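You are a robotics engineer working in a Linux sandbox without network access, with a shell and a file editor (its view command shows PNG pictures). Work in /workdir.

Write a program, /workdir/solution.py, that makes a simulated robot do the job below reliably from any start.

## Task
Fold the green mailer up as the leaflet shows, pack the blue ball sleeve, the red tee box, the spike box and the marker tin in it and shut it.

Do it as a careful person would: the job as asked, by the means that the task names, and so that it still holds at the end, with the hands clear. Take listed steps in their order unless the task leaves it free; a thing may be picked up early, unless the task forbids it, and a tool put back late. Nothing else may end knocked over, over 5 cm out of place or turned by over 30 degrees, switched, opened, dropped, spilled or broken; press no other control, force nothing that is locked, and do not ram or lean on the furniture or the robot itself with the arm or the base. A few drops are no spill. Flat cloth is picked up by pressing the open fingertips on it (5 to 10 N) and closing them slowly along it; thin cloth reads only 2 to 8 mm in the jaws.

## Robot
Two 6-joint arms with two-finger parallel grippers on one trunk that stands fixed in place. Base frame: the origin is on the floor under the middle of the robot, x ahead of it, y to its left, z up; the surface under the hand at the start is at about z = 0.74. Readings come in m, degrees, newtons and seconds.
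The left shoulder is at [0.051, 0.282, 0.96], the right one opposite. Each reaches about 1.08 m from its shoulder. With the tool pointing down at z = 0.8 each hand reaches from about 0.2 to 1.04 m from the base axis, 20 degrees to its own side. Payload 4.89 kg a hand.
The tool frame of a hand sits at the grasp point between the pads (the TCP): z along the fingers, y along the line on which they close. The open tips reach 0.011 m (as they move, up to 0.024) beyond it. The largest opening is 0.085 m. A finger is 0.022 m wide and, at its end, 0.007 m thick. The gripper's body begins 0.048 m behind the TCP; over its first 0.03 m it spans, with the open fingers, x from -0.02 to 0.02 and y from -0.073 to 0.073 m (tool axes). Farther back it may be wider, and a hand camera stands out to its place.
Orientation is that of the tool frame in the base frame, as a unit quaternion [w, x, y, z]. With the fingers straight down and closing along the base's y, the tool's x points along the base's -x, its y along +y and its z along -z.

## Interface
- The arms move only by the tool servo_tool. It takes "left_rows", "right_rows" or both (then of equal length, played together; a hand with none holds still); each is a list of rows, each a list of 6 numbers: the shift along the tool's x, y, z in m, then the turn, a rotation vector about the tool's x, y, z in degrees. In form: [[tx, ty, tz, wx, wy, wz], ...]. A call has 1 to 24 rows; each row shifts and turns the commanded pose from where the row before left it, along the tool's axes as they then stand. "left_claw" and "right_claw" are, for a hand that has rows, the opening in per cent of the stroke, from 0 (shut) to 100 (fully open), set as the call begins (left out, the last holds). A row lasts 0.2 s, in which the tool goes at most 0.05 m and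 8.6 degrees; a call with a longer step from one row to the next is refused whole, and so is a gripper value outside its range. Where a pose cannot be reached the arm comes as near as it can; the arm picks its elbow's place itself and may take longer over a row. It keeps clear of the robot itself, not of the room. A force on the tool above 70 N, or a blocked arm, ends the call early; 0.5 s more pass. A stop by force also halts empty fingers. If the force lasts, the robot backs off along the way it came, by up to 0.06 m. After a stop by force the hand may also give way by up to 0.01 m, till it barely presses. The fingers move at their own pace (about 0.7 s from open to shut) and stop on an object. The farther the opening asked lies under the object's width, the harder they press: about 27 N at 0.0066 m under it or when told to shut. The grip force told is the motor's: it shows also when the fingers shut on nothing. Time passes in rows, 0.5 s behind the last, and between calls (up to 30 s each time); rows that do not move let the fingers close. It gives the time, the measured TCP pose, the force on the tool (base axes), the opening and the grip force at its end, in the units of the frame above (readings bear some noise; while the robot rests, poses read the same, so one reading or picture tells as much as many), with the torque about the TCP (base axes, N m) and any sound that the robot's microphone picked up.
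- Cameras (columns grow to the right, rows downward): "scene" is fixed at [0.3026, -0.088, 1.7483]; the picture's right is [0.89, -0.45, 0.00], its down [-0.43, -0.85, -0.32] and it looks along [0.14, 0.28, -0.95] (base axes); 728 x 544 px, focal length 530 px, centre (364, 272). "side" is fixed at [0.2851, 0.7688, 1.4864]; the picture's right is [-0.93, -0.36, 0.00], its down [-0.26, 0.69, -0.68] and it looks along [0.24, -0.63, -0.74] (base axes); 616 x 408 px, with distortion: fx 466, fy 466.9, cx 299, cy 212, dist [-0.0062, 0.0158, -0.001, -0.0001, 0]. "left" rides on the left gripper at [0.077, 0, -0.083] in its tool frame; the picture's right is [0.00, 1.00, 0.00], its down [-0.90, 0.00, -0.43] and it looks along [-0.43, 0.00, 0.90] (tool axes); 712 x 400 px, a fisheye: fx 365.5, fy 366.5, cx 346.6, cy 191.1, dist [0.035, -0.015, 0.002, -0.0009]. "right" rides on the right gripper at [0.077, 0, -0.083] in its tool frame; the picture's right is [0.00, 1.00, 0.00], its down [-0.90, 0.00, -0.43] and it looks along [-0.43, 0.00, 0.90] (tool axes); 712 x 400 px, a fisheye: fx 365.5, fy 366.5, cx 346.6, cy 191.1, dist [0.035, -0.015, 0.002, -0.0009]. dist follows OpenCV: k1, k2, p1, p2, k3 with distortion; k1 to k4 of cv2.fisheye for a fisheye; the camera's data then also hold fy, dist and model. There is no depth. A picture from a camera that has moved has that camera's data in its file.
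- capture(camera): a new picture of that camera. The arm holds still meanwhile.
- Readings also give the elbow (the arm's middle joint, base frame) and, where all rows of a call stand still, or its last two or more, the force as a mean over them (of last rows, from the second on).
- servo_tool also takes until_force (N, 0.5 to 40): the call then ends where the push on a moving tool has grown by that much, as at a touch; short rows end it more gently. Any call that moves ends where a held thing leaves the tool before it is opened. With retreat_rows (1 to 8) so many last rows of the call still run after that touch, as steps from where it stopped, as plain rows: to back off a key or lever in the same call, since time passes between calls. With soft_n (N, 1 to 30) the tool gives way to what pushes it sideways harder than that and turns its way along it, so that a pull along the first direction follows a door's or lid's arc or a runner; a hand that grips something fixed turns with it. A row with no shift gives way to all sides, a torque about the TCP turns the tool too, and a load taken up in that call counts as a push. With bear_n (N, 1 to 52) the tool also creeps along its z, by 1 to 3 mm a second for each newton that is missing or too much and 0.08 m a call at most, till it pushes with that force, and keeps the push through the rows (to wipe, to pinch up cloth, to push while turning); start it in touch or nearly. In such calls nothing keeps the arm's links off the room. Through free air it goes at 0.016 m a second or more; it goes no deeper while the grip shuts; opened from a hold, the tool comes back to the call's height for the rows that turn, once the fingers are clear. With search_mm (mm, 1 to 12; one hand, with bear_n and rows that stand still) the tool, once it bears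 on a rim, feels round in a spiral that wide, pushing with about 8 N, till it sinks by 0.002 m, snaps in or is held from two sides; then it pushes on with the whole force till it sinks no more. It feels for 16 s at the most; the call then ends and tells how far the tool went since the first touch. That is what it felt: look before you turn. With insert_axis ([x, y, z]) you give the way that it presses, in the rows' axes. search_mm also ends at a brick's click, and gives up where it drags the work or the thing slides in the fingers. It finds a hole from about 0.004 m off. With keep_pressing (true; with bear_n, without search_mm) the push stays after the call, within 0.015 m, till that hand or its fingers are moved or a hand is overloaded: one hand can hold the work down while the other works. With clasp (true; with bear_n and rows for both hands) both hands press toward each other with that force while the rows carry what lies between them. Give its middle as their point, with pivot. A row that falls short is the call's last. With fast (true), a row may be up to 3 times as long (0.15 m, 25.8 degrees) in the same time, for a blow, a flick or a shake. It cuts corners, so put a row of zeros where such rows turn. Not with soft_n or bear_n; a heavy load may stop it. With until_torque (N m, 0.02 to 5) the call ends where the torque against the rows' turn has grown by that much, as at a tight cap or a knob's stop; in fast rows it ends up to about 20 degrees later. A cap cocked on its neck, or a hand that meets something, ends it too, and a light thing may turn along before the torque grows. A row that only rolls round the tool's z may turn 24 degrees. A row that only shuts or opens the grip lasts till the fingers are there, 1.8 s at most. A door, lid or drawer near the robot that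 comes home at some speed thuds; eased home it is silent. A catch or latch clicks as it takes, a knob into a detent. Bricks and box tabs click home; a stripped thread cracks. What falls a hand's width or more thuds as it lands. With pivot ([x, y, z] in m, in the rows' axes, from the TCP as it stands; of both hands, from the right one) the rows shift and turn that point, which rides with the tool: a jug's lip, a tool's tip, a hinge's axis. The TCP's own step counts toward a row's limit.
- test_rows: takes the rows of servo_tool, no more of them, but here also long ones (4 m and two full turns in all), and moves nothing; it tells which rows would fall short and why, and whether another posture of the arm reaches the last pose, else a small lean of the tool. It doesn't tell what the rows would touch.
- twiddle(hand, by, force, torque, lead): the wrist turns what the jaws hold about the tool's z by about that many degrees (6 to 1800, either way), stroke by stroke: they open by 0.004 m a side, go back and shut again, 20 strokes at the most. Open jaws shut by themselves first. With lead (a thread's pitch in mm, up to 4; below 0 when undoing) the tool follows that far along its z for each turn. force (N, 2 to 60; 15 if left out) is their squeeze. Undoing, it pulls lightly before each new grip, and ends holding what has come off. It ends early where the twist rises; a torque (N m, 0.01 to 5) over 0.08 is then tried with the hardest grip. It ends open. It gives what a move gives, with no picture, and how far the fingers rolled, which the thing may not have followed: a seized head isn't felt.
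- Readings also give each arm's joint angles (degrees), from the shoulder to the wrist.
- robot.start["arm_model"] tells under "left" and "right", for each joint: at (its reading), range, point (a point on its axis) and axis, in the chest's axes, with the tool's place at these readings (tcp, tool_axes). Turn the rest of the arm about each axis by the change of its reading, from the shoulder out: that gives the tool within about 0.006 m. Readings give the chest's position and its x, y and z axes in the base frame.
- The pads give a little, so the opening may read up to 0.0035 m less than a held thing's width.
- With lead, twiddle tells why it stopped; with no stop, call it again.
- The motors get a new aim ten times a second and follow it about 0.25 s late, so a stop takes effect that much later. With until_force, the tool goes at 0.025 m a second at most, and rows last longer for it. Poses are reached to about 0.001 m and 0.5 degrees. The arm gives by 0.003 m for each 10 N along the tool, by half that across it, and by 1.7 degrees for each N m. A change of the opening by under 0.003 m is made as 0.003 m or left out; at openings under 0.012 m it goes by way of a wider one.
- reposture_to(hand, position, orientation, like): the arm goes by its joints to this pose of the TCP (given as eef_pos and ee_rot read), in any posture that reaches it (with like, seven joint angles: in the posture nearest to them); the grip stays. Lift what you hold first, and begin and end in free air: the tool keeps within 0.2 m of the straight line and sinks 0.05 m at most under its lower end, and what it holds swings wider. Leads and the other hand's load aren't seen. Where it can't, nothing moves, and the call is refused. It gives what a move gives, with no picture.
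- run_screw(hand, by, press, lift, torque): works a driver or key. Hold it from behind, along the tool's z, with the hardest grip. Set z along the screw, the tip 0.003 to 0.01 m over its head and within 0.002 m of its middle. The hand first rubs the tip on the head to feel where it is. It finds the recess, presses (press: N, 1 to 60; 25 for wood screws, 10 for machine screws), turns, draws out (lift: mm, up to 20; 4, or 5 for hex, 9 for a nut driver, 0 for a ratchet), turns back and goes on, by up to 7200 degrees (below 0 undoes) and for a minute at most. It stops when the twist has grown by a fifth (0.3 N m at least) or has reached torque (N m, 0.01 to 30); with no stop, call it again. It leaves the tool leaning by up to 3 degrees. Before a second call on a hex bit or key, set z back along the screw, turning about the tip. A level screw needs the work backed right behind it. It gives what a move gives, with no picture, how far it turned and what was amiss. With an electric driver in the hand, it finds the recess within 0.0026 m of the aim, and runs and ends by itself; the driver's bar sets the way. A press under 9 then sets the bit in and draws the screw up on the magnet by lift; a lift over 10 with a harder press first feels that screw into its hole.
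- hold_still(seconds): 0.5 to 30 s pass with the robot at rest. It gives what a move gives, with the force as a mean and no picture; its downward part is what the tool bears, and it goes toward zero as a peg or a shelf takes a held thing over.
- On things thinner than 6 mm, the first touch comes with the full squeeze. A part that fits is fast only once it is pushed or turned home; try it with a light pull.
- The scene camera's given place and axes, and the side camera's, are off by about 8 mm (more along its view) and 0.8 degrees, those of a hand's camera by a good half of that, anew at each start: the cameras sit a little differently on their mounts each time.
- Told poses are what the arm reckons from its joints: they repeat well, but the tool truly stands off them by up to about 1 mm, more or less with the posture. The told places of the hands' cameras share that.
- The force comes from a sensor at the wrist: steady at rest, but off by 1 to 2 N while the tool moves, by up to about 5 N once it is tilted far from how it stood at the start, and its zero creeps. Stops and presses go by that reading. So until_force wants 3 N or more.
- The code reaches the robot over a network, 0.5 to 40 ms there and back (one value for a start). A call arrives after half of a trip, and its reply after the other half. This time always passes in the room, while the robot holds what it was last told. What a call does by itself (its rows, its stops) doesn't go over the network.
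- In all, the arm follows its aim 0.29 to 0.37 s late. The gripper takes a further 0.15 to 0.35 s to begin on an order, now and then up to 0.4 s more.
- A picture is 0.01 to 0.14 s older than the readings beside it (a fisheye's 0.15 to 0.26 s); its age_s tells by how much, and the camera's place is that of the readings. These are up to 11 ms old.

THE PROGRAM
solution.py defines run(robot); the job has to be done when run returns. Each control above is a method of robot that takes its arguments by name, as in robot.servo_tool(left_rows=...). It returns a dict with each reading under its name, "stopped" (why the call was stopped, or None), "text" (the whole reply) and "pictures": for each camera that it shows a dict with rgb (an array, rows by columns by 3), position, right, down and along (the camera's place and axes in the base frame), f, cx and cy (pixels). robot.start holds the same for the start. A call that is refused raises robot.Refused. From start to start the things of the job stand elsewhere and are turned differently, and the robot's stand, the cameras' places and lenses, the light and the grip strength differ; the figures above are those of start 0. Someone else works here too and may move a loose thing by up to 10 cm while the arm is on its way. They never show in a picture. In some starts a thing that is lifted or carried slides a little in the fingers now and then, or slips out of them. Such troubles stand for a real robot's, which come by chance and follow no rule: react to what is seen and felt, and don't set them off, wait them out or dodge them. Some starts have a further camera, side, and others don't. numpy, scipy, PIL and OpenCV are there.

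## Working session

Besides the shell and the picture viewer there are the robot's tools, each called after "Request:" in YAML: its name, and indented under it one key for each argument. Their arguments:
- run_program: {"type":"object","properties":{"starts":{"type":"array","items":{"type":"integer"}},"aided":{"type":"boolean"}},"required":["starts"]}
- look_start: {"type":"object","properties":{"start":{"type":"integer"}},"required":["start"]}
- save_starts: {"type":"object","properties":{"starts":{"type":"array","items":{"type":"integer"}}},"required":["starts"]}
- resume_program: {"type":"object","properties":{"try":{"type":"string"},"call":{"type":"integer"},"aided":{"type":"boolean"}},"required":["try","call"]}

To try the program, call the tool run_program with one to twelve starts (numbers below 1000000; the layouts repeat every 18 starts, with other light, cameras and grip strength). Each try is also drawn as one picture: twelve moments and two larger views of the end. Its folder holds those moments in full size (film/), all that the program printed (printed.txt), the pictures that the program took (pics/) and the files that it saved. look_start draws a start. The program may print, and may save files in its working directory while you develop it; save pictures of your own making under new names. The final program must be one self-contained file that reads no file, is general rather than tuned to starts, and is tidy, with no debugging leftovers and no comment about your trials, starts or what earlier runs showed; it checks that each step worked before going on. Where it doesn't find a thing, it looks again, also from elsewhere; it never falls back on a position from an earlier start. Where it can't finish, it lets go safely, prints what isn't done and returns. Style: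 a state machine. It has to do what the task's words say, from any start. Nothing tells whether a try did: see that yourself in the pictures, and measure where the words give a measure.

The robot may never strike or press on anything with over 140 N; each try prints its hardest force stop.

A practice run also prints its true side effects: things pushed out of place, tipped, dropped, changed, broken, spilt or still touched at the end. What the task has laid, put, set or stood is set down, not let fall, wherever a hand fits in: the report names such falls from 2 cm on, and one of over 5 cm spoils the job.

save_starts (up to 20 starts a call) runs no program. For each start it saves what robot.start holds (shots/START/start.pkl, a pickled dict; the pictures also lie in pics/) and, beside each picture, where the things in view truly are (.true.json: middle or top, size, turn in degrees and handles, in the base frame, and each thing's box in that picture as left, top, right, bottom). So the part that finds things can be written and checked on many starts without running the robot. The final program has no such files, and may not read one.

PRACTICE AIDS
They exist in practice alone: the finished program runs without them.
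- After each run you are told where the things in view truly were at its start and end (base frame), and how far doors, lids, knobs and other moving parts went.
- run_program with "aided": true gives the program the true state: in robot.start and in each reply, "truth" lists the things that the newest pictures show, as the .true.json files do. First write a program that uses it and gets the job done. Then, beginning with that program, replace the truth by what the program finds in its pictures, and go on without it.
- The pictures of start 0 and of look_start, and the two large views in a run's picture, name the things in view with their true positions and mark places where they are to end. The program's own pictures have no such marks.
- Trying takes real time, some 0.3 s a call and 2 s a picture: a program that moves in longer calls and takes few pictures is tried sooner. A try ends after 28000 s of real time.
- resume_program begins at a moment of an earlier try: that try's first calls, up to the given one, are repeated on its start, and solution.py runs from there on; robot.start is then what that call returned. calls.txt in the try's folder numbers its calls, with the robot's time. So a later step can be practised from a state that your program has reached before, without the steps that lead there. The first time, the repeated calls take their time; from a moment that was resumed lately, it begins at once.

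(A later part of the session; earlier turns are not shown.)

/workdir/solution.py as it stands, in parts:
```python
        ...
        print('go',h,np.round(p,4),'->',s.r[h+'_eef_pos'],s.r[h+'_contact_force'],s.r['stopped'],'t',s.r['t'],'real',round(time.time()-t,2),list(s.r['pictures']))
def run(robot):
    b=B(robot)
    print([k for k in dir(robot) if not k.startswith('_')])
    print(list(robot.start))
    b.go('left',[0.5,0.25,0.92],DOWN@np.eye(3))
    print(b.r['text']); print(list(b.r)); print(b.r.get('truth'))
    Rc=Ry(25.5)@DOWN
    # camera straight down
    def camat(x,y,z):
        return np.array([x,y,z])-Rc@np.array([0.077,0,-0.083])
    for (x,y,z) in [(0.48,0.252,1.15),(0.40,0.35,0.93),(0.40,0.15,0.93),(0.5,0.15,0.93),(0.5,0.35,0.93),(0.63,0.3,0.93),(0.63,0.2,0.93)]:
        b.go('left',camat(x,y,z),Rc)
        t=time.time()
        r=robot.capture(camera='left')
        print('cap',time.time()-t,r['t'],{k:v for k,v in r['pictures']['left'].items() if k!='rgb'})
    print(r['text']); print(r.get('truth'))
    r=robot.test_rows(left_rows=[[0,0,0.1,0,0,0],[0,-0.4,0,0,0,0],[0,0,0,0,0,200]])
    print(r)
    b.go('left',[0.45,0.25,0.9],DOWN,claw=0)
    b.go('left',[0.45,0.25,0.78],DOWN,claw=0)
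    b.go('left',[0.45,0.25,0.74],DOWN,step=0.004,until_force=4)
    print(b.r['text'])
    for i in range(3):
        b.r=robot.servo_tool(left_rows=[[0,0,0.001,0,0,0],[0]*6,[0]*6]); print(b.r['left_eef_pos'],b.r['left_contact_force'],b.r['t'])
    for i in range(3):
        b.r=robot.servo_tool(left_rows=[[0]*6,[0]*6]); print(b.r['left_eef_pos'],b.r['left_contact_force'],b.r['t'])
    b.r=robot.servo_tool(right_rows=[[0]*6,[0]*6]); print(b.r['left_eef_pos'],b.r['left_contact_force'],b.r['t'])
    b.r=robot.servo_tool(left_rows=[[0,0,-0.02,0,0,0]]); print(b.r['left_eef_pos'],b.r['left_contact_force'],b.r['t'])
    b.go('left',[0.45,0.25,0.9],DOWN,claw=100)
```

```bash
cd /workdir; head -c 3500 runs/002_start4/printed.txt; cat runs/002_start4/calls.txt; sed -i "s/time.time()-t,r\['t'\],/time.time()-t,list(r),/; s/; print(b.r.get('truth'))//; s/; print(r.get('truth'))//" solution.py; sed -i "s/^def run(robot):/def run(robot):\n    import os; print(os.getcwd(), os.listdir('.'))/" solution.py
```

```text
['Refused', 'start']
['stopped', 'text', 't', 'left_eef_pos', 'left_ee_rot', 'left_contact_force', 'left_ft_torque', 'left_gripper_width', 'left_finger_force', 'left_joint angles', 'left_elbow', 'right_eef_pos', 'right_ee_rot', 'right_contact_force', 'right_ft_torque', 'right_gripper_width', 'right_finger_force', 'right_joint angles', 'right_elbow', 'chest position', 'chest axes', 'truth', 'pictures', 'arm_model']
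go left [0.5  0.25 0.92] -> [0.4993, 0.2499, 0.9202] [0.5, -0.9, 0.6] None t 1.5 real 1.54 []
t: 1.5
left_eef_pos: [0.4993, 0.2499, 0.9202]
left_ee_rot: [-0.001, 0.0, 1.0, -0.001]
left_contact_force: [0.5, -0.9, 0.6]
left_ft_torque: [0.13, 0.07, -0.01]
left_gripper_width: 0.0853
left_finger_force: 0.1
left_joint angles: [4.6, 3.9, 0.0, 120.6, 124.4, 89.9, 4.6]
left_elbow: [0.088, 0.4109, 1.3841]
right_eef_pos: [0.5142, -0.2235, 1.0131]
right_ee_rot: [0.0, 0.0, 1.0, 0.0]
right_contact_force: [0.1, 0.1, -0.1]
right_ft_torque: [-0.01, 0.01, 0.01]
right_gripper_width: 0.0853
right_finger_force: 0.0
right_joint angles: [7.6, 0.9, 0.0, 108.5, 109.4, 90.0, 7.7]
right_elbow: [0.0651, -0.4121, 1.385]
left joints allow a turn about the tool's z of: [180.0, -170.0]
chest position: [-0.0, -0.0001, 0.9602]
chest axes: [[1.0, 0.0, 0.0], [0.0, 1.0, 0.0], [0.0, 0.0, 1.0]]
['stopped', 'text', 't', 'left_eef_pos', 'left_ee_rot', 'left_contact_force', 'left_ft_torque', 'left_gripper_width', 'left_finger_force', 'left_joint angles', 'left_elbow', 'right_eef_pos', 'right_ee_rot', 'right_contact_force', 'right_ft_torque', 'right_gripper_width', 'right_finger_force', 'right_joint angles', 'right_elbow', "left joints allow a turn about the tool's z of", 'chest position', 'chest axes', 'truth', 'pictures']
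[{'name': 'green mailer', 'centre': [0.429, 0.252, 0.741], 'size': [0.201, 0.113, 0.003], 'yaw': -90.0, 'tilt': 0, 'foot_top_z': [0.74, 0.743]}, {'name': 'blue ball sleeve', 'centre': [0.549, -0.045, 0.772], 'size': [0.135, 0.046, 0.046], 'yaw': -19.0, 'tilt': 0, 'foot_top_z': [0.749, 0.795]}, {'name': 'green mailer inside', 'top': [0.433, 0.252, 0.743], 'size': [0.157, 0.086], 'yaw': -90.0}, {'name': 'red tee box', 'centre': [0.524, -0.119, 0.76], 'size': [0.082, 0.04, 0.022], 'yaw': -19.0, 'tilt': 0, 'foot_top_z': [0.749, 0.771]}, {'name': 'spike box', 'centre': [0.457, -0.178, 0.762], 'size': [0.056, 0.04, 0.026], 'yaw': -19.0, 'tilt': 0, 'foot_top_z': [0.749, 0.775]}, {'name': 'marker tin', 'centre': [0.543, -0.207, 0.759], 'size': [0.048, 0.048, 0.02], 'yaw': -19.0, 'tilt': 0, 'foot_top_z': [0.749, 0.769]}, {'name': 'green mailer back wall', 'centre': [0.519, 0.252, 0.741], 'moves': 'turns', 'axis': [0.0, -1.0, 0.0], 'pivot': [0.486, 0.252, 0.741], 'now': -0.0, 'shut_open': [90.0, 0.0]}, {'name': 'green mailer lid', 'centre': [0.608, 0.253, 0.741], 'moves': 'turns', 'axis': [0.0, -1.0, 0.0], 'pivot': [0.553, 0.253, 0.741], 'now': -0.0, 'shut_open': [90.0, 0.0]}, {'name': 'green mailer right back ear', 'centre': [0.518, 0.13, 0.741], 'handles': [[0.514, 0.11, 0.741]], 'moves': 'turns', 'axis': [-1.0, 0.0, 0.0], 'pivot': [0.52, 0.155, 0.741], 'now': 0.0, 'shut_open': [90.0, 0.0]}, {'name': 'green mailer left back ear', 'centre': [0.517, 0.375, 0.741], 'handles': [[0.513, 0.394, 0.741]], 'moves': 'turns', 'axis': [1.0, 0.0, 0.0], 'pivot': [0.519, 0.35, 0.741], 'now': 0.0, 'shut_open': [90.0, 0.0]}, {'name': 'green mailer right outer wall', 'centre': [0.43, 0.118, 0.741], 'moves': 'turns', 'axis': [-1.0, 0.0, 0.0], 'pivot': [0.429, 0.151, 0.741], '1 1.5 s servo_tool
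2 2.9 s servo_tool
3 2.9 s capture
```

Request:
run_program:
  starts: [4]
  aided: true

```text
start 4: the program ran to its end; ended at 28 s after 28 calls; force stops 0; side effects: none; picture: runs/003_start4/film.png
truly, at the start (base frame, m): green mailer middle [0.429, 0.252, 0.741], turned -90.0 degrees; blue ball sleeve middle [0.549, -0.045, 0.772], turned -19.0 degrees; green mailer inside top [0.433, 0.252, 0.743], turned -90.0 degrees; red tee box middle [0.524, -0.119, 0.76], turned -19.0 degrees; spike box middle [0.457, -0.178, 0.762], turned -19.0 degrees; marker tin middle [0.543, -0.207, 0.759], turned -19.0 degrees; prize goods board middle [0.524, -0.119, 0.744], turned -19.0 degrees; green mailer back wall middle [0.519, 0.252, 0.741], turned to -0.0 degrees (shut 90.0, open 0.0); green mailer right back ear middle [0.518, 0.13, 0.741], turned to 0.0 degrees (shut 90.0, open 0.0); green mailer lid middle [0.608, 0.253, 0.741], turned to -0.0 degrees (shut 90.0, open 0.0); green mailer right lid wing middle [0.608, 0.138, 0.741], turned to 0.0 degrees (shut 90.0, open 0.0); green mailer right outer wall middle [0.43, 0.118, 0.741], turned to -0.0 degrees (shut 90.0, open 0.0); green mailer right wall top middle [0.43, 0.081, 0.741], turned to 0.0 degrees (shut 90.0, open 0.0); green mailer left back ear middle [0.517, 0.375, 0.741], turned to 0.0 degrees (shut 90.0, open 0.0); green mailer tuck flap middle [0.692, 0.253, 0.741], turned to -0.0 degrees (shut 90.0, open 0.0); green mailer right inner wall middle [0.43, 0.044, 0.741], turned to 0.0 degrees (shut 90.0, open 0.0)
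truly, at the end (base frame, m): green mailer middle [0.429, 0.252, 0.741], turned -90.0 degrees; blue ball sleeve middle [0.549, -0.045, 0.772], turned -19.0 degrees; green mailer inside top [0.433, 0.252, 0.743], turned -90.0 degrees; red tee box middle [0.524, -0.119, 0.76], turned -19.0 degrees; spike box middle [0.457, -0.178, 0.762], turned -19.0 degrees; marker tin middle [0.543, -0.207, 0.759], turned -19.0 degrees; green mailer back wall middle [0.519, 0.252, 0.742], turned to 0.0 degrees (shut 90.0, open 0.0); green mailer front wall middle [0.339, 0.252, 0.742], turned to 0.0 degrees (shut 90.0, open 0.0); green mailer right outer wall middle [0.43, 0.118, 0.742], turned to 0.0 degrees (shut 90.0, open 0.0); green mailer right back ear middle [0.518, 0.13, 0.742], turned to 0.0 degrees (shut 90.0, open 0.0); green mailer left outer wall middle [0.429, 0.387, 0.742], turned to 0.0 degrees (shut 90.0, open 0.0); green mailer left back ear middle [0.517, 0.375, 0.742], turned to 0.0 degrees (shut 90.0, open 0.0); green mailer lid middle [0.608, 0.253, 0.742], turned to -0.0 degrees (shut 90.0, open 0.0); green mailer right front ear middle [0.341, 0.129, 0.742], turned to 0.0 degrees (shut 90.0, open 0.0); green mailer left front ear middle [0.34, 0.374, 0.742], turned to 0.0 degrees (shut 90.0, open 0.0); green mailer right wall top middle [0.43, 0.081, 0.742], turned to -0.0 degrees (shut 90.0, open 0.0)
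truly, parts that move: green mailer back wall turns from 90 (shut) to 0 (open) degrees: -0 at the start, -0 to -0 on the way, 0 at the end; green mailer right back ear turns from 90 (shut) to 0 (open) degrees: 0 at the start, 0 to 0 on the way, 0 at the end; green mailer lid turns from 90 (shut) to 0 (open) degrees: -0 at the start, -0 to -0 on the way, -0 at the end; green mailer right lid wing turns from 90 (shut) to 0 (open) degrees: 0 at the start, 0 to 0 on the way, 0 at the end; green mailer right outer wall turns from 90 (shut) to 0 (open) degrees: -0 at the start, -0 to -0 on the way, 0 at the end; green mailer right wall top turns from 90 (shut) to 0 (open) degrees: 0 at the start, 0 to 0 on the way, -0 at the end; green mailer left back ear turns from 90 (shut) to 0 (open) degrees: 0 at the start, 0 to 0 on the way, 0 at the end; green mailer tuck flap turns from 90 (shut) to 0 (open) degrees: -0 at the start, -0 to -0 on the way, -0 at the end
tilt': 0, 'foot_top_z': [0.74, 1.005]}, {'name': 'green mailer left back ear', 'centre': [0.517, 0.375, 0.741], 'handles': [[0.513, 0.394, 0.741]], 'moves': 'turns', 'axis': [1.0, 0.0, 0.0], 'pivot': [0.519, 0.35, 0.741], 'now': 0.0, 'shut_open': [90.0, 0.0]}, {'name': 'green mailer right outer wall', 'centre': [0.43, 0.118, 0.741], 'moves': 'turns', 'axis': [-1.0, 0.0, 0.0], 'pivot': [0.429, 0.151, 0.741], 'now': -0.0, 'shut_open': [90.0, 0.0]}, {'name': 'green mailer right wall top', 'centre': [0.43, 0.081, 0.741], 'moves': 'turns', 'axis': [-1.0, 0.0, 0.0], 'pivot': [0.43, 0.084, 0.741], 'now': 0.0, 'shut_open': [90.0, 0.0]}], 'pictures': {}}
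go left [0.45 0.25 0.9 ] -> [0.4512, 0.2483, 0.9014] [-0.7, -0.8, 0.7] None t 15.2 real 2.97 []
go left [0.45 0.25 0.78] -> [0.4495, 0.2495, 0.7797] [0.1, -0.8, 0.5] None t 16.6 real 1.88 []
go left [0.45 0.25 0.74] -> [0.4495, 0.2503, 0.767] [0.6, -1.0, 1.7] stopped in row 5 (left hand): the force on the tool changed by as much as was asked; the commanded pose now lies on the row's line, as far along as the tool got t 18.2 real 3.5 []
t: 18.2
left_eef_pos: [0.4495, 0.2503, 0.767]
left_ee_rot: [0.0, 0.002, 1.0, -0.001]
left_contact_force: [0.6, -1.0, 1.7]
left_ft_torque: [0.09, 0.01, -0.01]
left_gripper_width: 0.0
left_finger_force: 19.0
left_joint angles: [5.1, 18.5, 0.0, 136.1, 154.7, 89.9, 5.0]
left_elbow: [0.194, 0.401, 1.3629]
right_eef_pos: [0.5142, -0.2237, 1.013]
right_ee_rot: [0.0, 0.0, 1.0, 0.0]
right_contact_force: [0.1, 0.3, 0.0]
right_ft_torque: [0.0, 0.0, 0.01]
right_gripper_width: 0.0853
right_finger_force: 0.1
right_joint angles: [7.6, 0.9, 0.0, 108.5, 109.4, 90.0, 7.7]
right_elbow: [0.0649, -0.412, 1.3849]
left joints allow a turn about the tool's z of: [180.0, -170.0]
chest position: [0.0001, -0.0001, 0.9602]
chest axes: [[1.0, 0.0, 0.0], [0.0, 1.0, 0.0], [0.0, 0.0, 1.0]]
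stopped in row 5 (left hand): the force on the tool changed by as much as was asked; the commanded pose now lies on the row's line, as far along as the tool got
[0.4495, 0.2503, 0.767] [-0.6, -0.6, 3.4] 19.5
[0.4495, 0.2503, 0.7669] [-0.8, -0.4, 6.5] 20.7
[0.4495, 0.2503, 0.7669] [-1.9, -0.2, 9.5] 21.9
[0.4495, 0.2503, 0.7669] [-1.5, 0.0, 9.4] 23.0
[0.4495, 0.2503, 0.7669] [-1.7, -0.1, 9.7] 24.0
[0.4495, 0.2503, 0.7669] [-1.6, -0.4, 9.2] 25.0
[0.4495, 0.2503, 0.7669] [-1.8, -0.3, 9.3] 26.1
[0.4495, 0.2501, 0.7839] [0.1, -1.0, 0.0] 26.9
go left [0.45 0.25 0.9 ] -> [0.4506, 0.2496, 0.8995] [0.0, -1.6, 0.2] None t 28.1 real 1.36 []
```

```bash
cd /workdir; head -c 600 runs/003_start4/printed.txt; echo; grep -E "^(go|cap)" runs/003_start4/printed.txt | cut -c1-500; grep -E "^\{'stopped" runs/003_start4/printed.txt | cut -c1-1200; ls runs/003_start4 runs/003_start4/*/
```

```text
/workdir/runs/003_start4 ['.link', 'solution.py', 'printed.txt', 'pics']
['Refused', 'start']
['stopped', 'text', 't', 'left_eef_pos', 'left_ee_rot', 'left_contact_force', 'left_ft_torque', 'left_gripper_width', 'left_finger_force', 'left_joint angles', 'left_elbow', 'right_eef_pos', 'right_ee_rot', 'right_contact_force', 'right_ft_torque', 'right_gripper_width', 'right_finger_force', 'right_joint angles', 'right_elbow', 'chest position', 'chest axes', 'truth', 'pictures', 'arm_model']
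go left [0.5  0.25 0.92] -> [0.4995, 0.2498, 0.92] [0.1, -1.1, 0.3] None t 1.5 real 1.75 []
t: 1.5
left_eef_p
go left [0.5  0.25 0.92] -> [0.4995, 0.2498, 0.92] [0.1, -1.1, 0.3] None t 1.5 real 1.75 []
go left [0.5138 0.252  1.0419] -> [0.5137, 0.2518, 1.0419] [0.3, -0.5, 0.5] None t 2.9 real 1.58 []
cap 1.8471965789794922 ['stopped', 'text', 'taken', 'truth', 'pictures'] {'position': array([0.4791, 0.2506, 1.1496]), 'right': array([0.0032, 1.    , 0.0056]), 'down': array([ 1.    , -0.0033,  0.0077]), 'along': array([ 0.0077,  0.0056, -1.    ]), 'f': 365.5, 'cx': 346.6, 'cy': 191.1, 'fy': 366.5, 'dist': array([ 0.035 , -0.015 ,  0.002 , -0.0009]), 'model': 'fisheye', 'age_s': 0.173}
go left [0.4338 0.35   0.8219] -> [0.4318, 0.3492, 0.8226] [0.4, -0.3, 1.2] None t 5.1 real 2.42 []
cap 2.477102279663086 ['stopped', 'text', 'taken', 'truth', 'pictures'] {'position': array([0.3991, 0.3485, 0.931 ]), 'right': array([-1.6e-03,  1.0e+00, -8.0e-04]), 'down': array([ 1.    ,  0.0015, -0.0087]), 'along': array([-8.7e-03, -8.0e-04, -1.0e+00]), 'f': 365.5, 'cx': 346.6, 'cy': 191.1, 'fy': 366.5, 'dist': array([ 0.035 , -0.015 ,  0.002 , -0.0009]), 'model': 'fisheye', 'age_s': 0.155}
go left [0.4338 0.15   0.8219] -> [0.4338, 0.1503, 0.8221] [0.0, 0.8, 1.7] None t 6.7 real 1.94 []
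cap 1.989793062210083 ['stopped', 'text', 'taken', 'truth', 'pictures'] {'position': array([0.4002, 0.1494, 0.9302]), 'right': array([0.0024, 1.    , 0.0041]), 'down': array([ 1.    , -0.0024, -0.002 ]), 'along': array([-0.002 ,  0.0041, -1.    ]), 'f': 365.5, 'cx': 346.6, 'cy': 191.1, 'fy': 366.5, 'dist': array([ 0.035 , -0.015 ,  0.002 , -0.0009]), 'model': 'fisheye', 'age_s': 0.16}
go left [0.5338 0.15   0.8219] -> [0.5339, 0.1501, 0.8218] [0.6, -0.5, 0.8] None t 8.0 real 1.46 []
cap 1.9388821125030518 ['stopped', 'text', 'taken', 'truth', 'pictures'] {'position': array([0.4999, 0.1499, 0.93  ]), 'right': array([-3.e-04,  1.e+00, -4.e-03]), 'down': array([1.0e+00, 3.0e-04, 3.1e-03]), 'along': array([ 0.0031, -0.004 , -1.    ]), 'f': 365.5, 'cx': 346.6, 'cy': 191.1, 'fy': 366.5, 'dist': array([ 0.035 , -0.015 ,  0.002 , -0.0009]), 'model': 'fisheye', 'age_s': 0.152}
go left [0.5338 0.35   0.8219] -> [0.5337, 0.3502, 0.8225] [0.1, 0.0, 1.2] None t 9.6 real 1.92 []
cap 1.825359582901001 ['stopped', 'text', 'taken', 'truth', 'pictures'] {'position': array([0.4995, 0.3496, 0.9303]), 'right': array([-0.0028,  1.    , -0.0013]), 'down': array([1.    , 0.0028, 0.002 ]), 'along': array([ 0.0021, -0.0013, -1.    ]), 'f': 365.5, 'cx': 346.6, 'cy': 191.1, 'fy': 366.5, 'dist': array([ 0.035 , -0.015 ,  0.002 , -0.0009]), 'model': 'fisheye', 'age_s': 0.167}
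go left [0.6638 0.3    0.8219] -> [0.664, 0.299, 0.8216] [0.8, 0.3, 1.7] None t 11.2 real 1.74 []
cap 2.3631560802459717 ['stopped', 'text', 'taken', 'truth', 'pictures'] {'position': array([0.6299, 0.298 , 0.9296]), 'right': array([-0.001 ,  1.    ,  0.0024]), 'down': array([1.    , 0.001 , 0.0011]), 'along': array([ 0.0011,  0.0024, -1.    ]), 'f': 365.5, 'cx': 346.6, 'cy': 191.1, 'fy': 366.5, 'dist': array([ 0.035 , -0.015 ,  0.002 , -0.0009]), 'model': 'fisheye', 'age_s': 0.166}
go left [0.6638 0.2    0.8219] -> [0.6628, 0.2009, 0.8216] [-0.1, 0.2, 1.7] None t 12.5 real 1.41 []
cap 1.6624531745910645 ['stopped', 'text', 'taken', 'truth', 'pictures'] {'position': array([0.6293, 0.2005, 0.9298]), 'right': array([ 0.0078,  1.    , -0.0019]), 'down': array([ 1.    , -0.0078, -0.0028]), 'along': array([-0.0028, -0.0019, -1.    ]), 'f': 365.5, 'cx': 346.6, 'cy': 191.1, 'fy': 366.5, 'dist': array([ 0.035 , -0.015 ,  0.002 , -0.0009]), 'model': 'fisheye', 'age_s': 0.181}
go left [0.45 0.25 0.9 ] -> [0.4512, 0.2483, 0.9014] [-0.7, -0.8, 0.7] None t 15.2 real 2.97 []
go left [0.45 0.25 0.78] -> [0.4495, 0.2495, 0.7797] [0.1, -0.8, 0.5] None t 16.6 real 1.88 []
go left [0.45 0.25 0.74] -> [0.4495, 0.2503, 0.767] [0.6, -1.0, 1.7] stopped in row 5 (left hand): the force on the tool changed by as much as was asked; the commanded pose now lies on the row's line, as far along as the tool got t 18.2 real 3.5 []
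go left [0.45 0.25 0.9 ] -> [0.4506, 0.2496, 0.8995] [0.0, -1.6, 0.2] None t 28.1 real 1.36 []
{'stopped': None, 'text': 'every row is in reach', 'every row is in reach': '', 'truth': [{'name': 'green mailer', 'centre': [0.429, 0.252, 0.741], 'size': [0.201, 0.113, 0.003], 'yaw': -90.0, 'tilt': 0, 'foot_top_z': [0.74, 0.743]}, {'name': 'blue ball sleeve', 'centre': [0.549, -0.045, 0.772], 'size': [0.135, 0.046, 0.046], 'yaw': -19.0, 'tilt': 0, 'foot_top_z': [0.749, 0.795]}, {'name': 'green mailer inside', 'top': [0.433, 0.252, 0.743], 'size': [0.157, 0.086], 'yaw': -90.0}, {'name': 'red tee box', 'centre': [0.524, -0.119, 0.76], 'size': [0.082, 0.04, 0.022], 'yaw': -19.0, 'tilt': 0, 'foot_top_z': [0.749, 0.771]}, {'name': 'spike box', 'centre': [0.457, -0.178, 0.762], 'size': [0.056, 0.04, 0.026], 'yaw': -19.0, 'tilt': 0, 'foot_top_z': [0.749, 0.775]}, {'name': 'marker tin', 'centre': [0.543, -0.207, 0.759], 'size': [0.048, 0.048, 0.02], 'yaw': -19.0, 'tilt': 0, 'foot_top_z': [0.749, 0.769]}, {'name': 'green mailer tuck flap', 'centre': [0.692, 0.253, 0.741], 'handles': [[0.714, 0.253, 0.741]], 'moves': 'turns', 'axis': [0.0, -1.0, 0.0], 'pivot': [0.662, 0.253, 0.741], 'now': -0.0, 'shut_open': [90.0, 0.0]}, {'name': 'green mailer lid', 'centre': [0.608, 0.253, 0.741], 'move
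runs/003_start4:
calls.txt
film
film.png
pics
printed.txt
solution.py

runs/003_start4/film/:
00_0s.png
01_5s.png
02_5s.png
03_11s.png
04_11s.png
05_17s.png
06_17s.png
07_22s.png
08_22s.png
09_28s.png
10_28s.png
11_28s.png

runs/003_start4/pics/:
000_left.json
000_left.png
000_right.json
000_right.png
000_scene.json
000_scene.png
000_side.json
000_side.png
003_left.json
003_left.png
006_left.json
006_left.png
008_left.json
008_left.png
010_left.json
010_left.png
012_left.json
012_left.png
015_left.json
015_left.png
017_left.json
017_left.png
```

View /workdir/runs/003_start4/film.png

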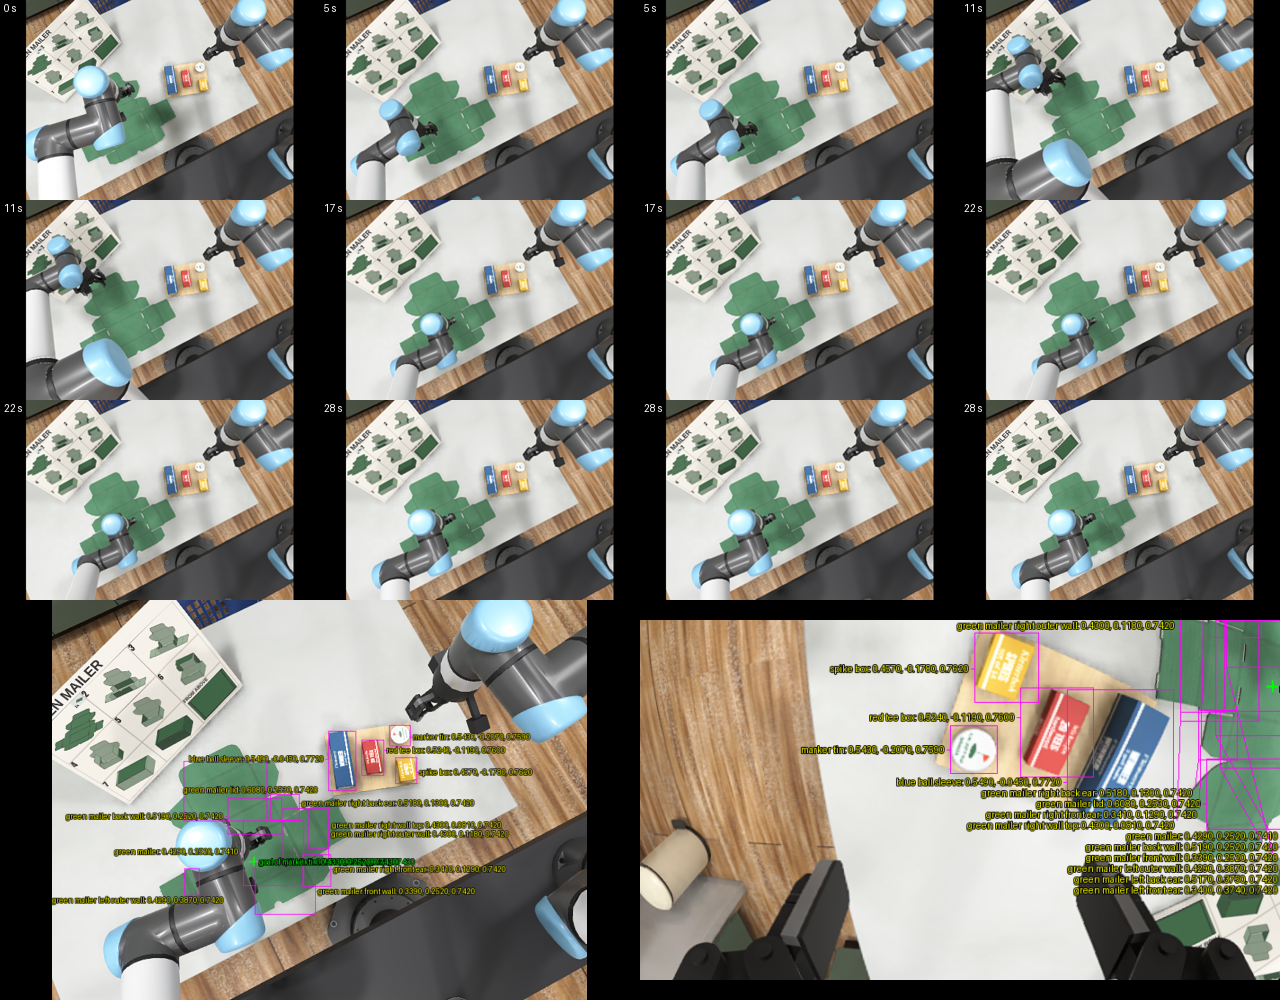

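```bash
cd /workdir/dev; cat > cam.py <<'E'
import numpy as np, json, cv2
from PIL import Image
def load(path):
    c=json.load(open(path[:-4]+'.json'))
    for k in ('position','right','down','along','dist'):
        if k in c: c[k]=np.array(c[k],float)
    c['rgb']=np.array(Image.open(path).convert('RGB'))
    return c
def project(c,P):
    P=np.asarray(P,float)
    Q=(P-c['position'])@np.array([c['right'],c['down'],c['along']]).T
    x,y,z=Q[...,0],Q[...,1],Q[...,2]
    m=c.get('model')
    if m=='fisheye':
        r=np.hypot(x,y)+1e-12; th=np.arctan2(r,z); k=c['dist']; t2=th*th
        d=th*(1+t2*(k[0]+t2*(k[1]+t2*(k[2]+t2*k[3]))))
        a,b=x/r*d,y/r*d
    else:
        a,b=x/z,y/z
        if m=='radial':
            k1,k2,p1,p2,k3=c['dist']; r2=a*a+b*b; g=1+r2*(k1+r2*(k2+r2*k3))
            a,b=a*g+2*p1*a*b+p2*(r2+2*a*a), b*g+p1*(r2+2*b*b)+2*p2*a*b
    return np.stack([c['cx']+c['f']*a,c['cy']+c.get('fy',c['f'])*b],-1)
E
python3 - <<'E'
from cam import *
import glob
fs=sorted(glob.glob('../runs/003_start4/pics/0*_left.png'))[1:]
res=0.0003
# mailer frame: u right (=-y), v back (=+x)
us=np.arange(-0.26,0.26,res); vs=np.arange(0.31,-0.14,-res)
U,V=np.meshgrid(us,vs)
P=np.stack([0.4293+V,0.2520-U,np.full_like(U,0.743)],-1)
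best=np.full(U.shape,1e9); out=np.zeros(U.shape+(3,),np.uint8)
for f in fs:
    c=load(f); px=project(c,P).astype(np.float32)
    im=cv2.remap(c['rgb'],px[...,0],px[...,1],cv2.INTER_CUBIC)
    d=np.linalg.norm(P-c['position'],axis=-1)
    ok=(px[...,0]>2)&(px[...,0]<710)&(px[...,1]>2)&(px[...,1]<398)&((px[...,1]<245)|((px[...,0]>235)&(px[...,0]<465)))
    d[~ok]=1e10
    m=d<best; out[m]=im[m]; best[m]=d[m]
out=np.clip(out*1.3,0,255).astype(np.uint8)
for u in np.arange(-0.25,0.26,0.05):
    x=int((u+0.26)/res); cv2.line(out,(x,0),(x,25),(255,0,0),1); cv2.putText(out,'%d'%round(u*1000),(x+2,20),0,0.5,(255,0,0))
for v in np.arange(-0.1,0.31,0.05):
    y=int((0.31-v)/res); cv2.line(out,(0,y),(25,y),(255,0,0),1); cv2.putText(out,'%d'%round(v*1000),(2,y-2),0,0.5,(255,0,0))
Image.fromarray(out).save('../v/rect.png'); print(out.shape)
E
```

```text
(1501, 1734, 3)
```

View /workdir/v/rect.png

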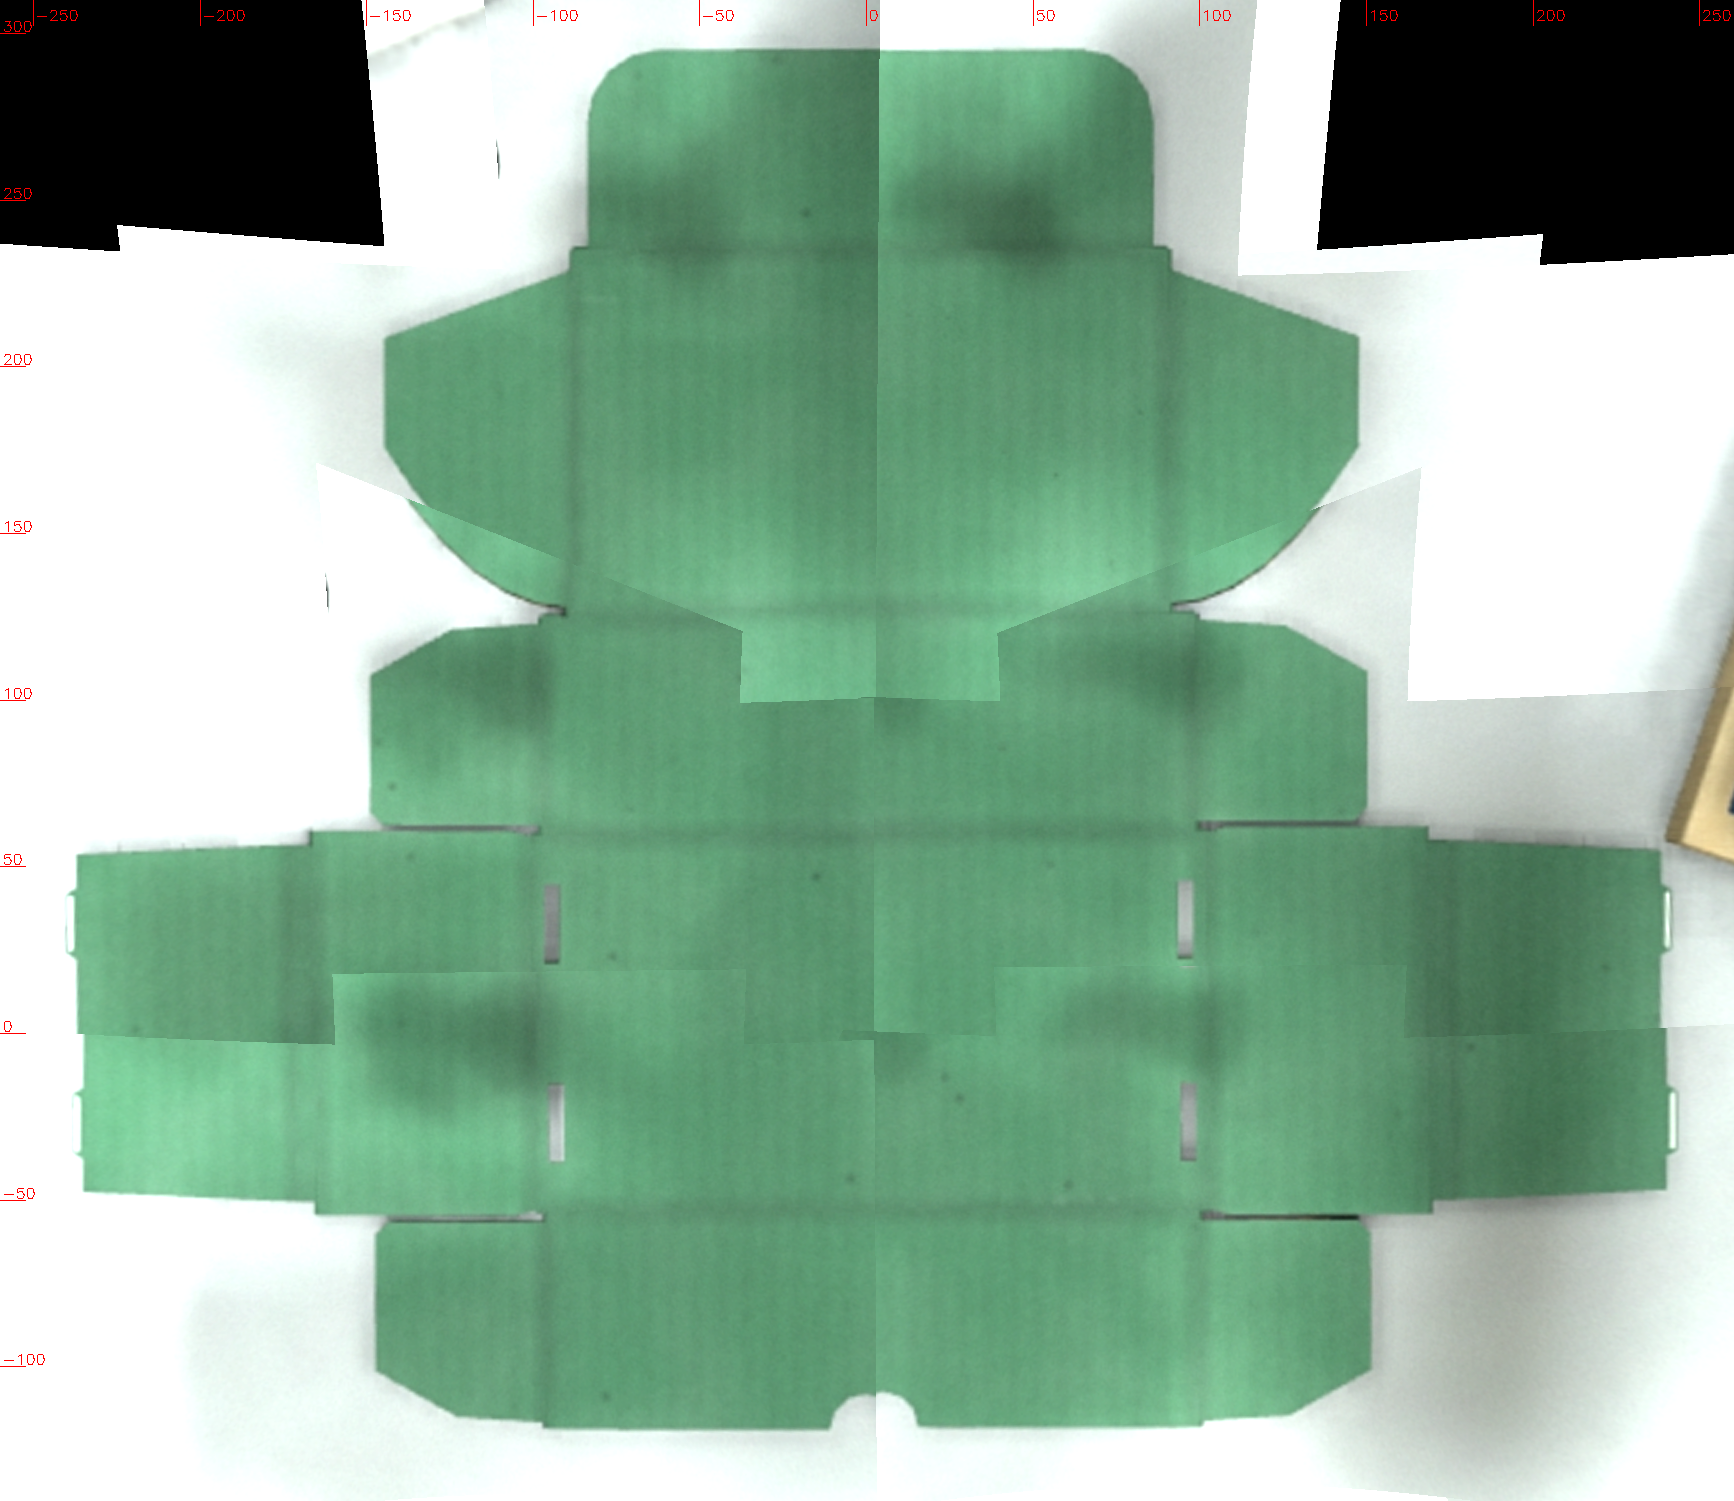

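View /workdir/runs/003_start4/pics/006_left.png

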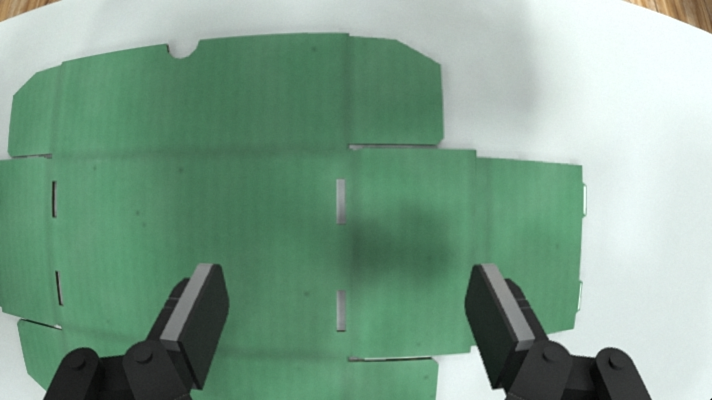

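```bash
cd /workdir/dev; cat > lib.py <<'E'
import numpy as np, time, json, pickle, os
from scipy.spatial.transform import Rotation as Rot
np.set_printoptions(precision=1,suppress=True,linewidth=200)
def quat_R(q): return Rot.from_quat([q[1],q[2],q[3],q[0]]).as_matrix()
def rot(ax,d):
    ax=np.array(ax,float); return Rot.from_rotvec(ax/np.linalg.norm(ax)*d,degrees=True).as_matrix()
def Rz(d): return rot([0,0,1],d)
def Ry(d): return rot([0,1,0],d)
def Rx(d): return rot([1,0,0],d)
def T(R=np.eye(3),p=(0,0,0)):
    M=np.eye(4); M[:3,:3]=R; M[:3,3]=p; return M
def inv(M): return T(M[:3,:3].T,-M[:3,:3].T@M[:3,3])
def lerp(A,B,s):
    w=Rot.from_matrix(A[:3,:3].T@B[:3,:3]).as_rotvec()
    return T(A[:3,:3]@Rot.from_rotvec(w*s).as_matrix(),A[:3,3]*(1-s)+B[:3,3]*s)
def dist(A,B):
    return np.linalg.norm(A[:3,3]-B[:3,3]), np.degrees(Rot.from_matrix(A[:3,:3].T@B[:3,:3]).magnitude())
def reach(w):  # mm beyond the TCP at opening w mm
    return 24-(56.9-np.sqrt(57.15**2-(w/2-5.4)**2))
def ori(cam,lean=0,toward=0):
    """fingers down, camera side (tool x) at azimuth cam; wrist leaned by `lean` toward azimuth `toward` (mailer frame)"""
    R=Rz(cam)@np.diag([1.,-1,-1])
    a=np.radians(toward)
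    return rot([-np.sin(a),np.cos(a),0],lean)@R
def tip(p,R,at=(0,0),w=0):
    """TCP pose (mm, mailer frame) that puts tip point `at` (tool x,y) at p"""
    return T(R,np.array(p,float)-R@np.array([at[0],at[1],reach(w)]))
def low(R,w=0):
    """height of tip centre over lowest tip corner"""
    return abs(R[2,0])*11+abs(R[2,1])*(w/2+7)
SH={'back wall':'B','front wall':'F','lid':'lid','tuck flap':'tuck','left lid wing':'wL','right lid wing':'wR','left back ear':'eBL','right back ear':'eBR','left front ear':'eFL','right front ear':'eFR','left outer wall':'oL','right outer wall':'oR','left wall top':'tL','right wall top':'tR','left inner wall':'iL','right inner wall':'iR'}
HANDS=('left','right')
class Bot:
    def __init__(s,robot):
        s.robot=robot; s.r=robot.start; s.truth={}; s.note(s.r)
        s.cmd={h:s.meas(h) for h in HANDS}
        s.M=np.eye(4); s.n=0
        s.sync()
    def note(s,r):
        s.now={t['name']:t for t in r.get('truth',[])}
        s.truth.update(s.now)
    def sync(s):
        t=s.truth.get('green mailer')
        if t: s.M=T(Rz(t['yaw']),[t['centre'][0]*1000,t['centre'][1]*1000,740])
    def meas(s,h): return T(quat_R(s.r[h+'_ee_rot']),np.array(s.r[h+'_eef_pos'])*1000)
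    def cur(s,h): return inv(s.M)@s.cmd[h]
    def act(s,h): return inv(s.M)@s.meas(h)
    def tipnow(s,h,at=(0,0)):
        return (s.act(h)@np.array([at[0],at[1],reach(s.r[h+'_gripper_width']*1000),1]))[:3]
    def force(s,h): return s.M[:3,:3].T@np.array(s.r[h+'_contact_force'])
    def angles(s):
        o=[]
        for n,k in SH.items():
            t=s.now.get('green mailer '+n)
            if t and abs(t['now'])>=1: o.append('%s=%.0f'%(k,t['now']))
        t=s.now.get('green mailer')
        if t:
            p=(inv(s.M)@np.append(np.array(t['centre'])*1000,1))[:3]
            o.append('| %.0f %.0f %.0f y%.0f t%s'%(*p,t['yaw']-np.degrees(np.arctan2(s.M[1,0],s.M[0,0])),t.get('tilt')))
        return ' '.join(o)
    def log(s,tag,hs=HANDS):
        x=[l for l in s.r['text'].split('\n') if not l.startswith(('t:','left_','right_','chest','left joints','right joints'))]
        print('#%d'%s.n,tag,'t%.0f'%s.r['t'],*['%s %s F%s w%.0f'%(h[0].upper(),s.tipnow(h),s.force(h),s.r[h+'_gripper_width']*1000) for h in hs],s.angles(),*[l[:160] for l in x],flush=True)
    def move(s,left=None,right=None,lw=None,rw=None,step=40,turn=8,tag='',hold=0,**kw):
        P={h:([p] if isinstance(p,np.ndarray) else list(p)) for h,p in (('left',left),('right',right)) if p is not None}
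        for h,w in (('left',lw),('right',rw)):
            if w is not None and h not in P: P[h]=[s.cur(h)]
        n=max(len(p) for p in P.values())
        for h in P: P[h]=[s.cmd[h]]+[s.M@p for p in P[h]]+[s.M@P[h][-1]]*(n-len(P[h]))
        Q={h:[] for h in P}
        for i in range(n):
            k=int(max([1]+[np.ceil(max(d/step,a/turn)-1e-6) for d,a in (dist(P[h][i],P[h][i+1]) for h in P)]))
            for h in P: Q[h]+=[lerp(P[h][i],P[h][i+1],(j+1)/k) for j in range(k)]
        for h in P: Q[h]+=[Q[h][-1]]*hold
        N=len(next(iter(Q.values())))
        for i in range(0,N,24):
            a={}
            for h in Q:
                rows=[];A=s.cmd[h]
                for B in Q[h][i:i+24]:
                    D=inv(A)@B; A=B
                    rows.append([float(x) for x in list(D[:3,3]/1000)+list(Rot.from_matrix(D[:3,:3]).as_rotvec(degrees=True))])
                a[h+'_rows']=rows; s.cmd[h]=A
                w=lw if h=='left' else rw
                if w is not None and i==0: a[h+'_claw']=float(np.clip(w/85*100,0,100))
            s.r=s.robot.servo_tool(**a,**kw); s.n+=1; s.note(s.r)
            if s.r['stopped']:
                for h in Q: s.cmd[h]=s.meas(h)
                break
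        if tag is not None: s.log(tag,list(P))
        return s.r['stopped']
    def wait(s,t,tag='wait'):
        s.r=s.robot.hold_still(seconds=t); s.n+=1; s.note(s.r); s.log(tag,[])
    def cap(s,*cams):
        for c in cams:
            r=s.robot.capture(camera=c); s.n+=1; s.note(r); print('#%d'%s.n,'cap',c,s.angles(),flush=True)
        return r['pictures'][c]
    def shift(s,h,d):
        A=s.cur(h); A[:3,3]+=d; return A
    def drift(s):
        for h in HANDS: print('  drift',h,(s.meas(h)-s.cmd[h])[:3,3],'%.2f'%dist(s.meas(h),s.cmd[h])[1],np.array(s.r[h+'_joint angles']))
E
cat > mk.sh <<'E'
#!/bin/bash
cat /workdir/dev/lib.py "$@" > /workdir/solution.py; python3 -m py_compile /workdir/solution.py
echo 'print("\n"*0,end="")' >/dev/null
E
chmod +x mk.sh
cat > e1.py <<'E'
def run(robot):
    b=Bot(robot)
    # look at the right gripper from the left camera
    RR=ori(0,30,0)
    RL=ori(180,0,0)
    RL=ori(-90,0,0)
    b.move(left=tip([-50,-130,60],RL),right=tip([70,20,80],RR),lw=0,rw=0,tag='go')
    b.drift()
    b.move(right=tip([70,20,3+low(RR)+3],RR),tag='near')
    b.move(right=tip([70,20,3+low(RR)-5],RR),step=2,hold=2,tag='press')
    b.move(left=tip([-50,-121.5-14,4],RL),tag='down')
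    b.move(left=tip([-50,-121.5-14,-1],RL),step=1,hold=2,tag='touch')
    z=b.tipnow('left')[2]
    b.move(left=tip([-50,-121.5-14,z+0.5],RL),step=1,hold=2,tag='off')
    b.cap('left','right','side')
    for d in (-1,1,2.5,4):
        b.move(left=tip([-50,-121.5-11+d,z+0.5],RL),step=1,hold=2,tag='push%g'%d)
    for zz in (3,6,10,15):
        b.move(left=tip([-50,-121.5-11+4+zz*zz/130,z+0.5+zz],RL),step=1,hold=2,tag='lift%g'%zz)
    b.cap('left','right','side')
    b.drift()
E
./mk.sh e1.py
```

```text
(no output)
```

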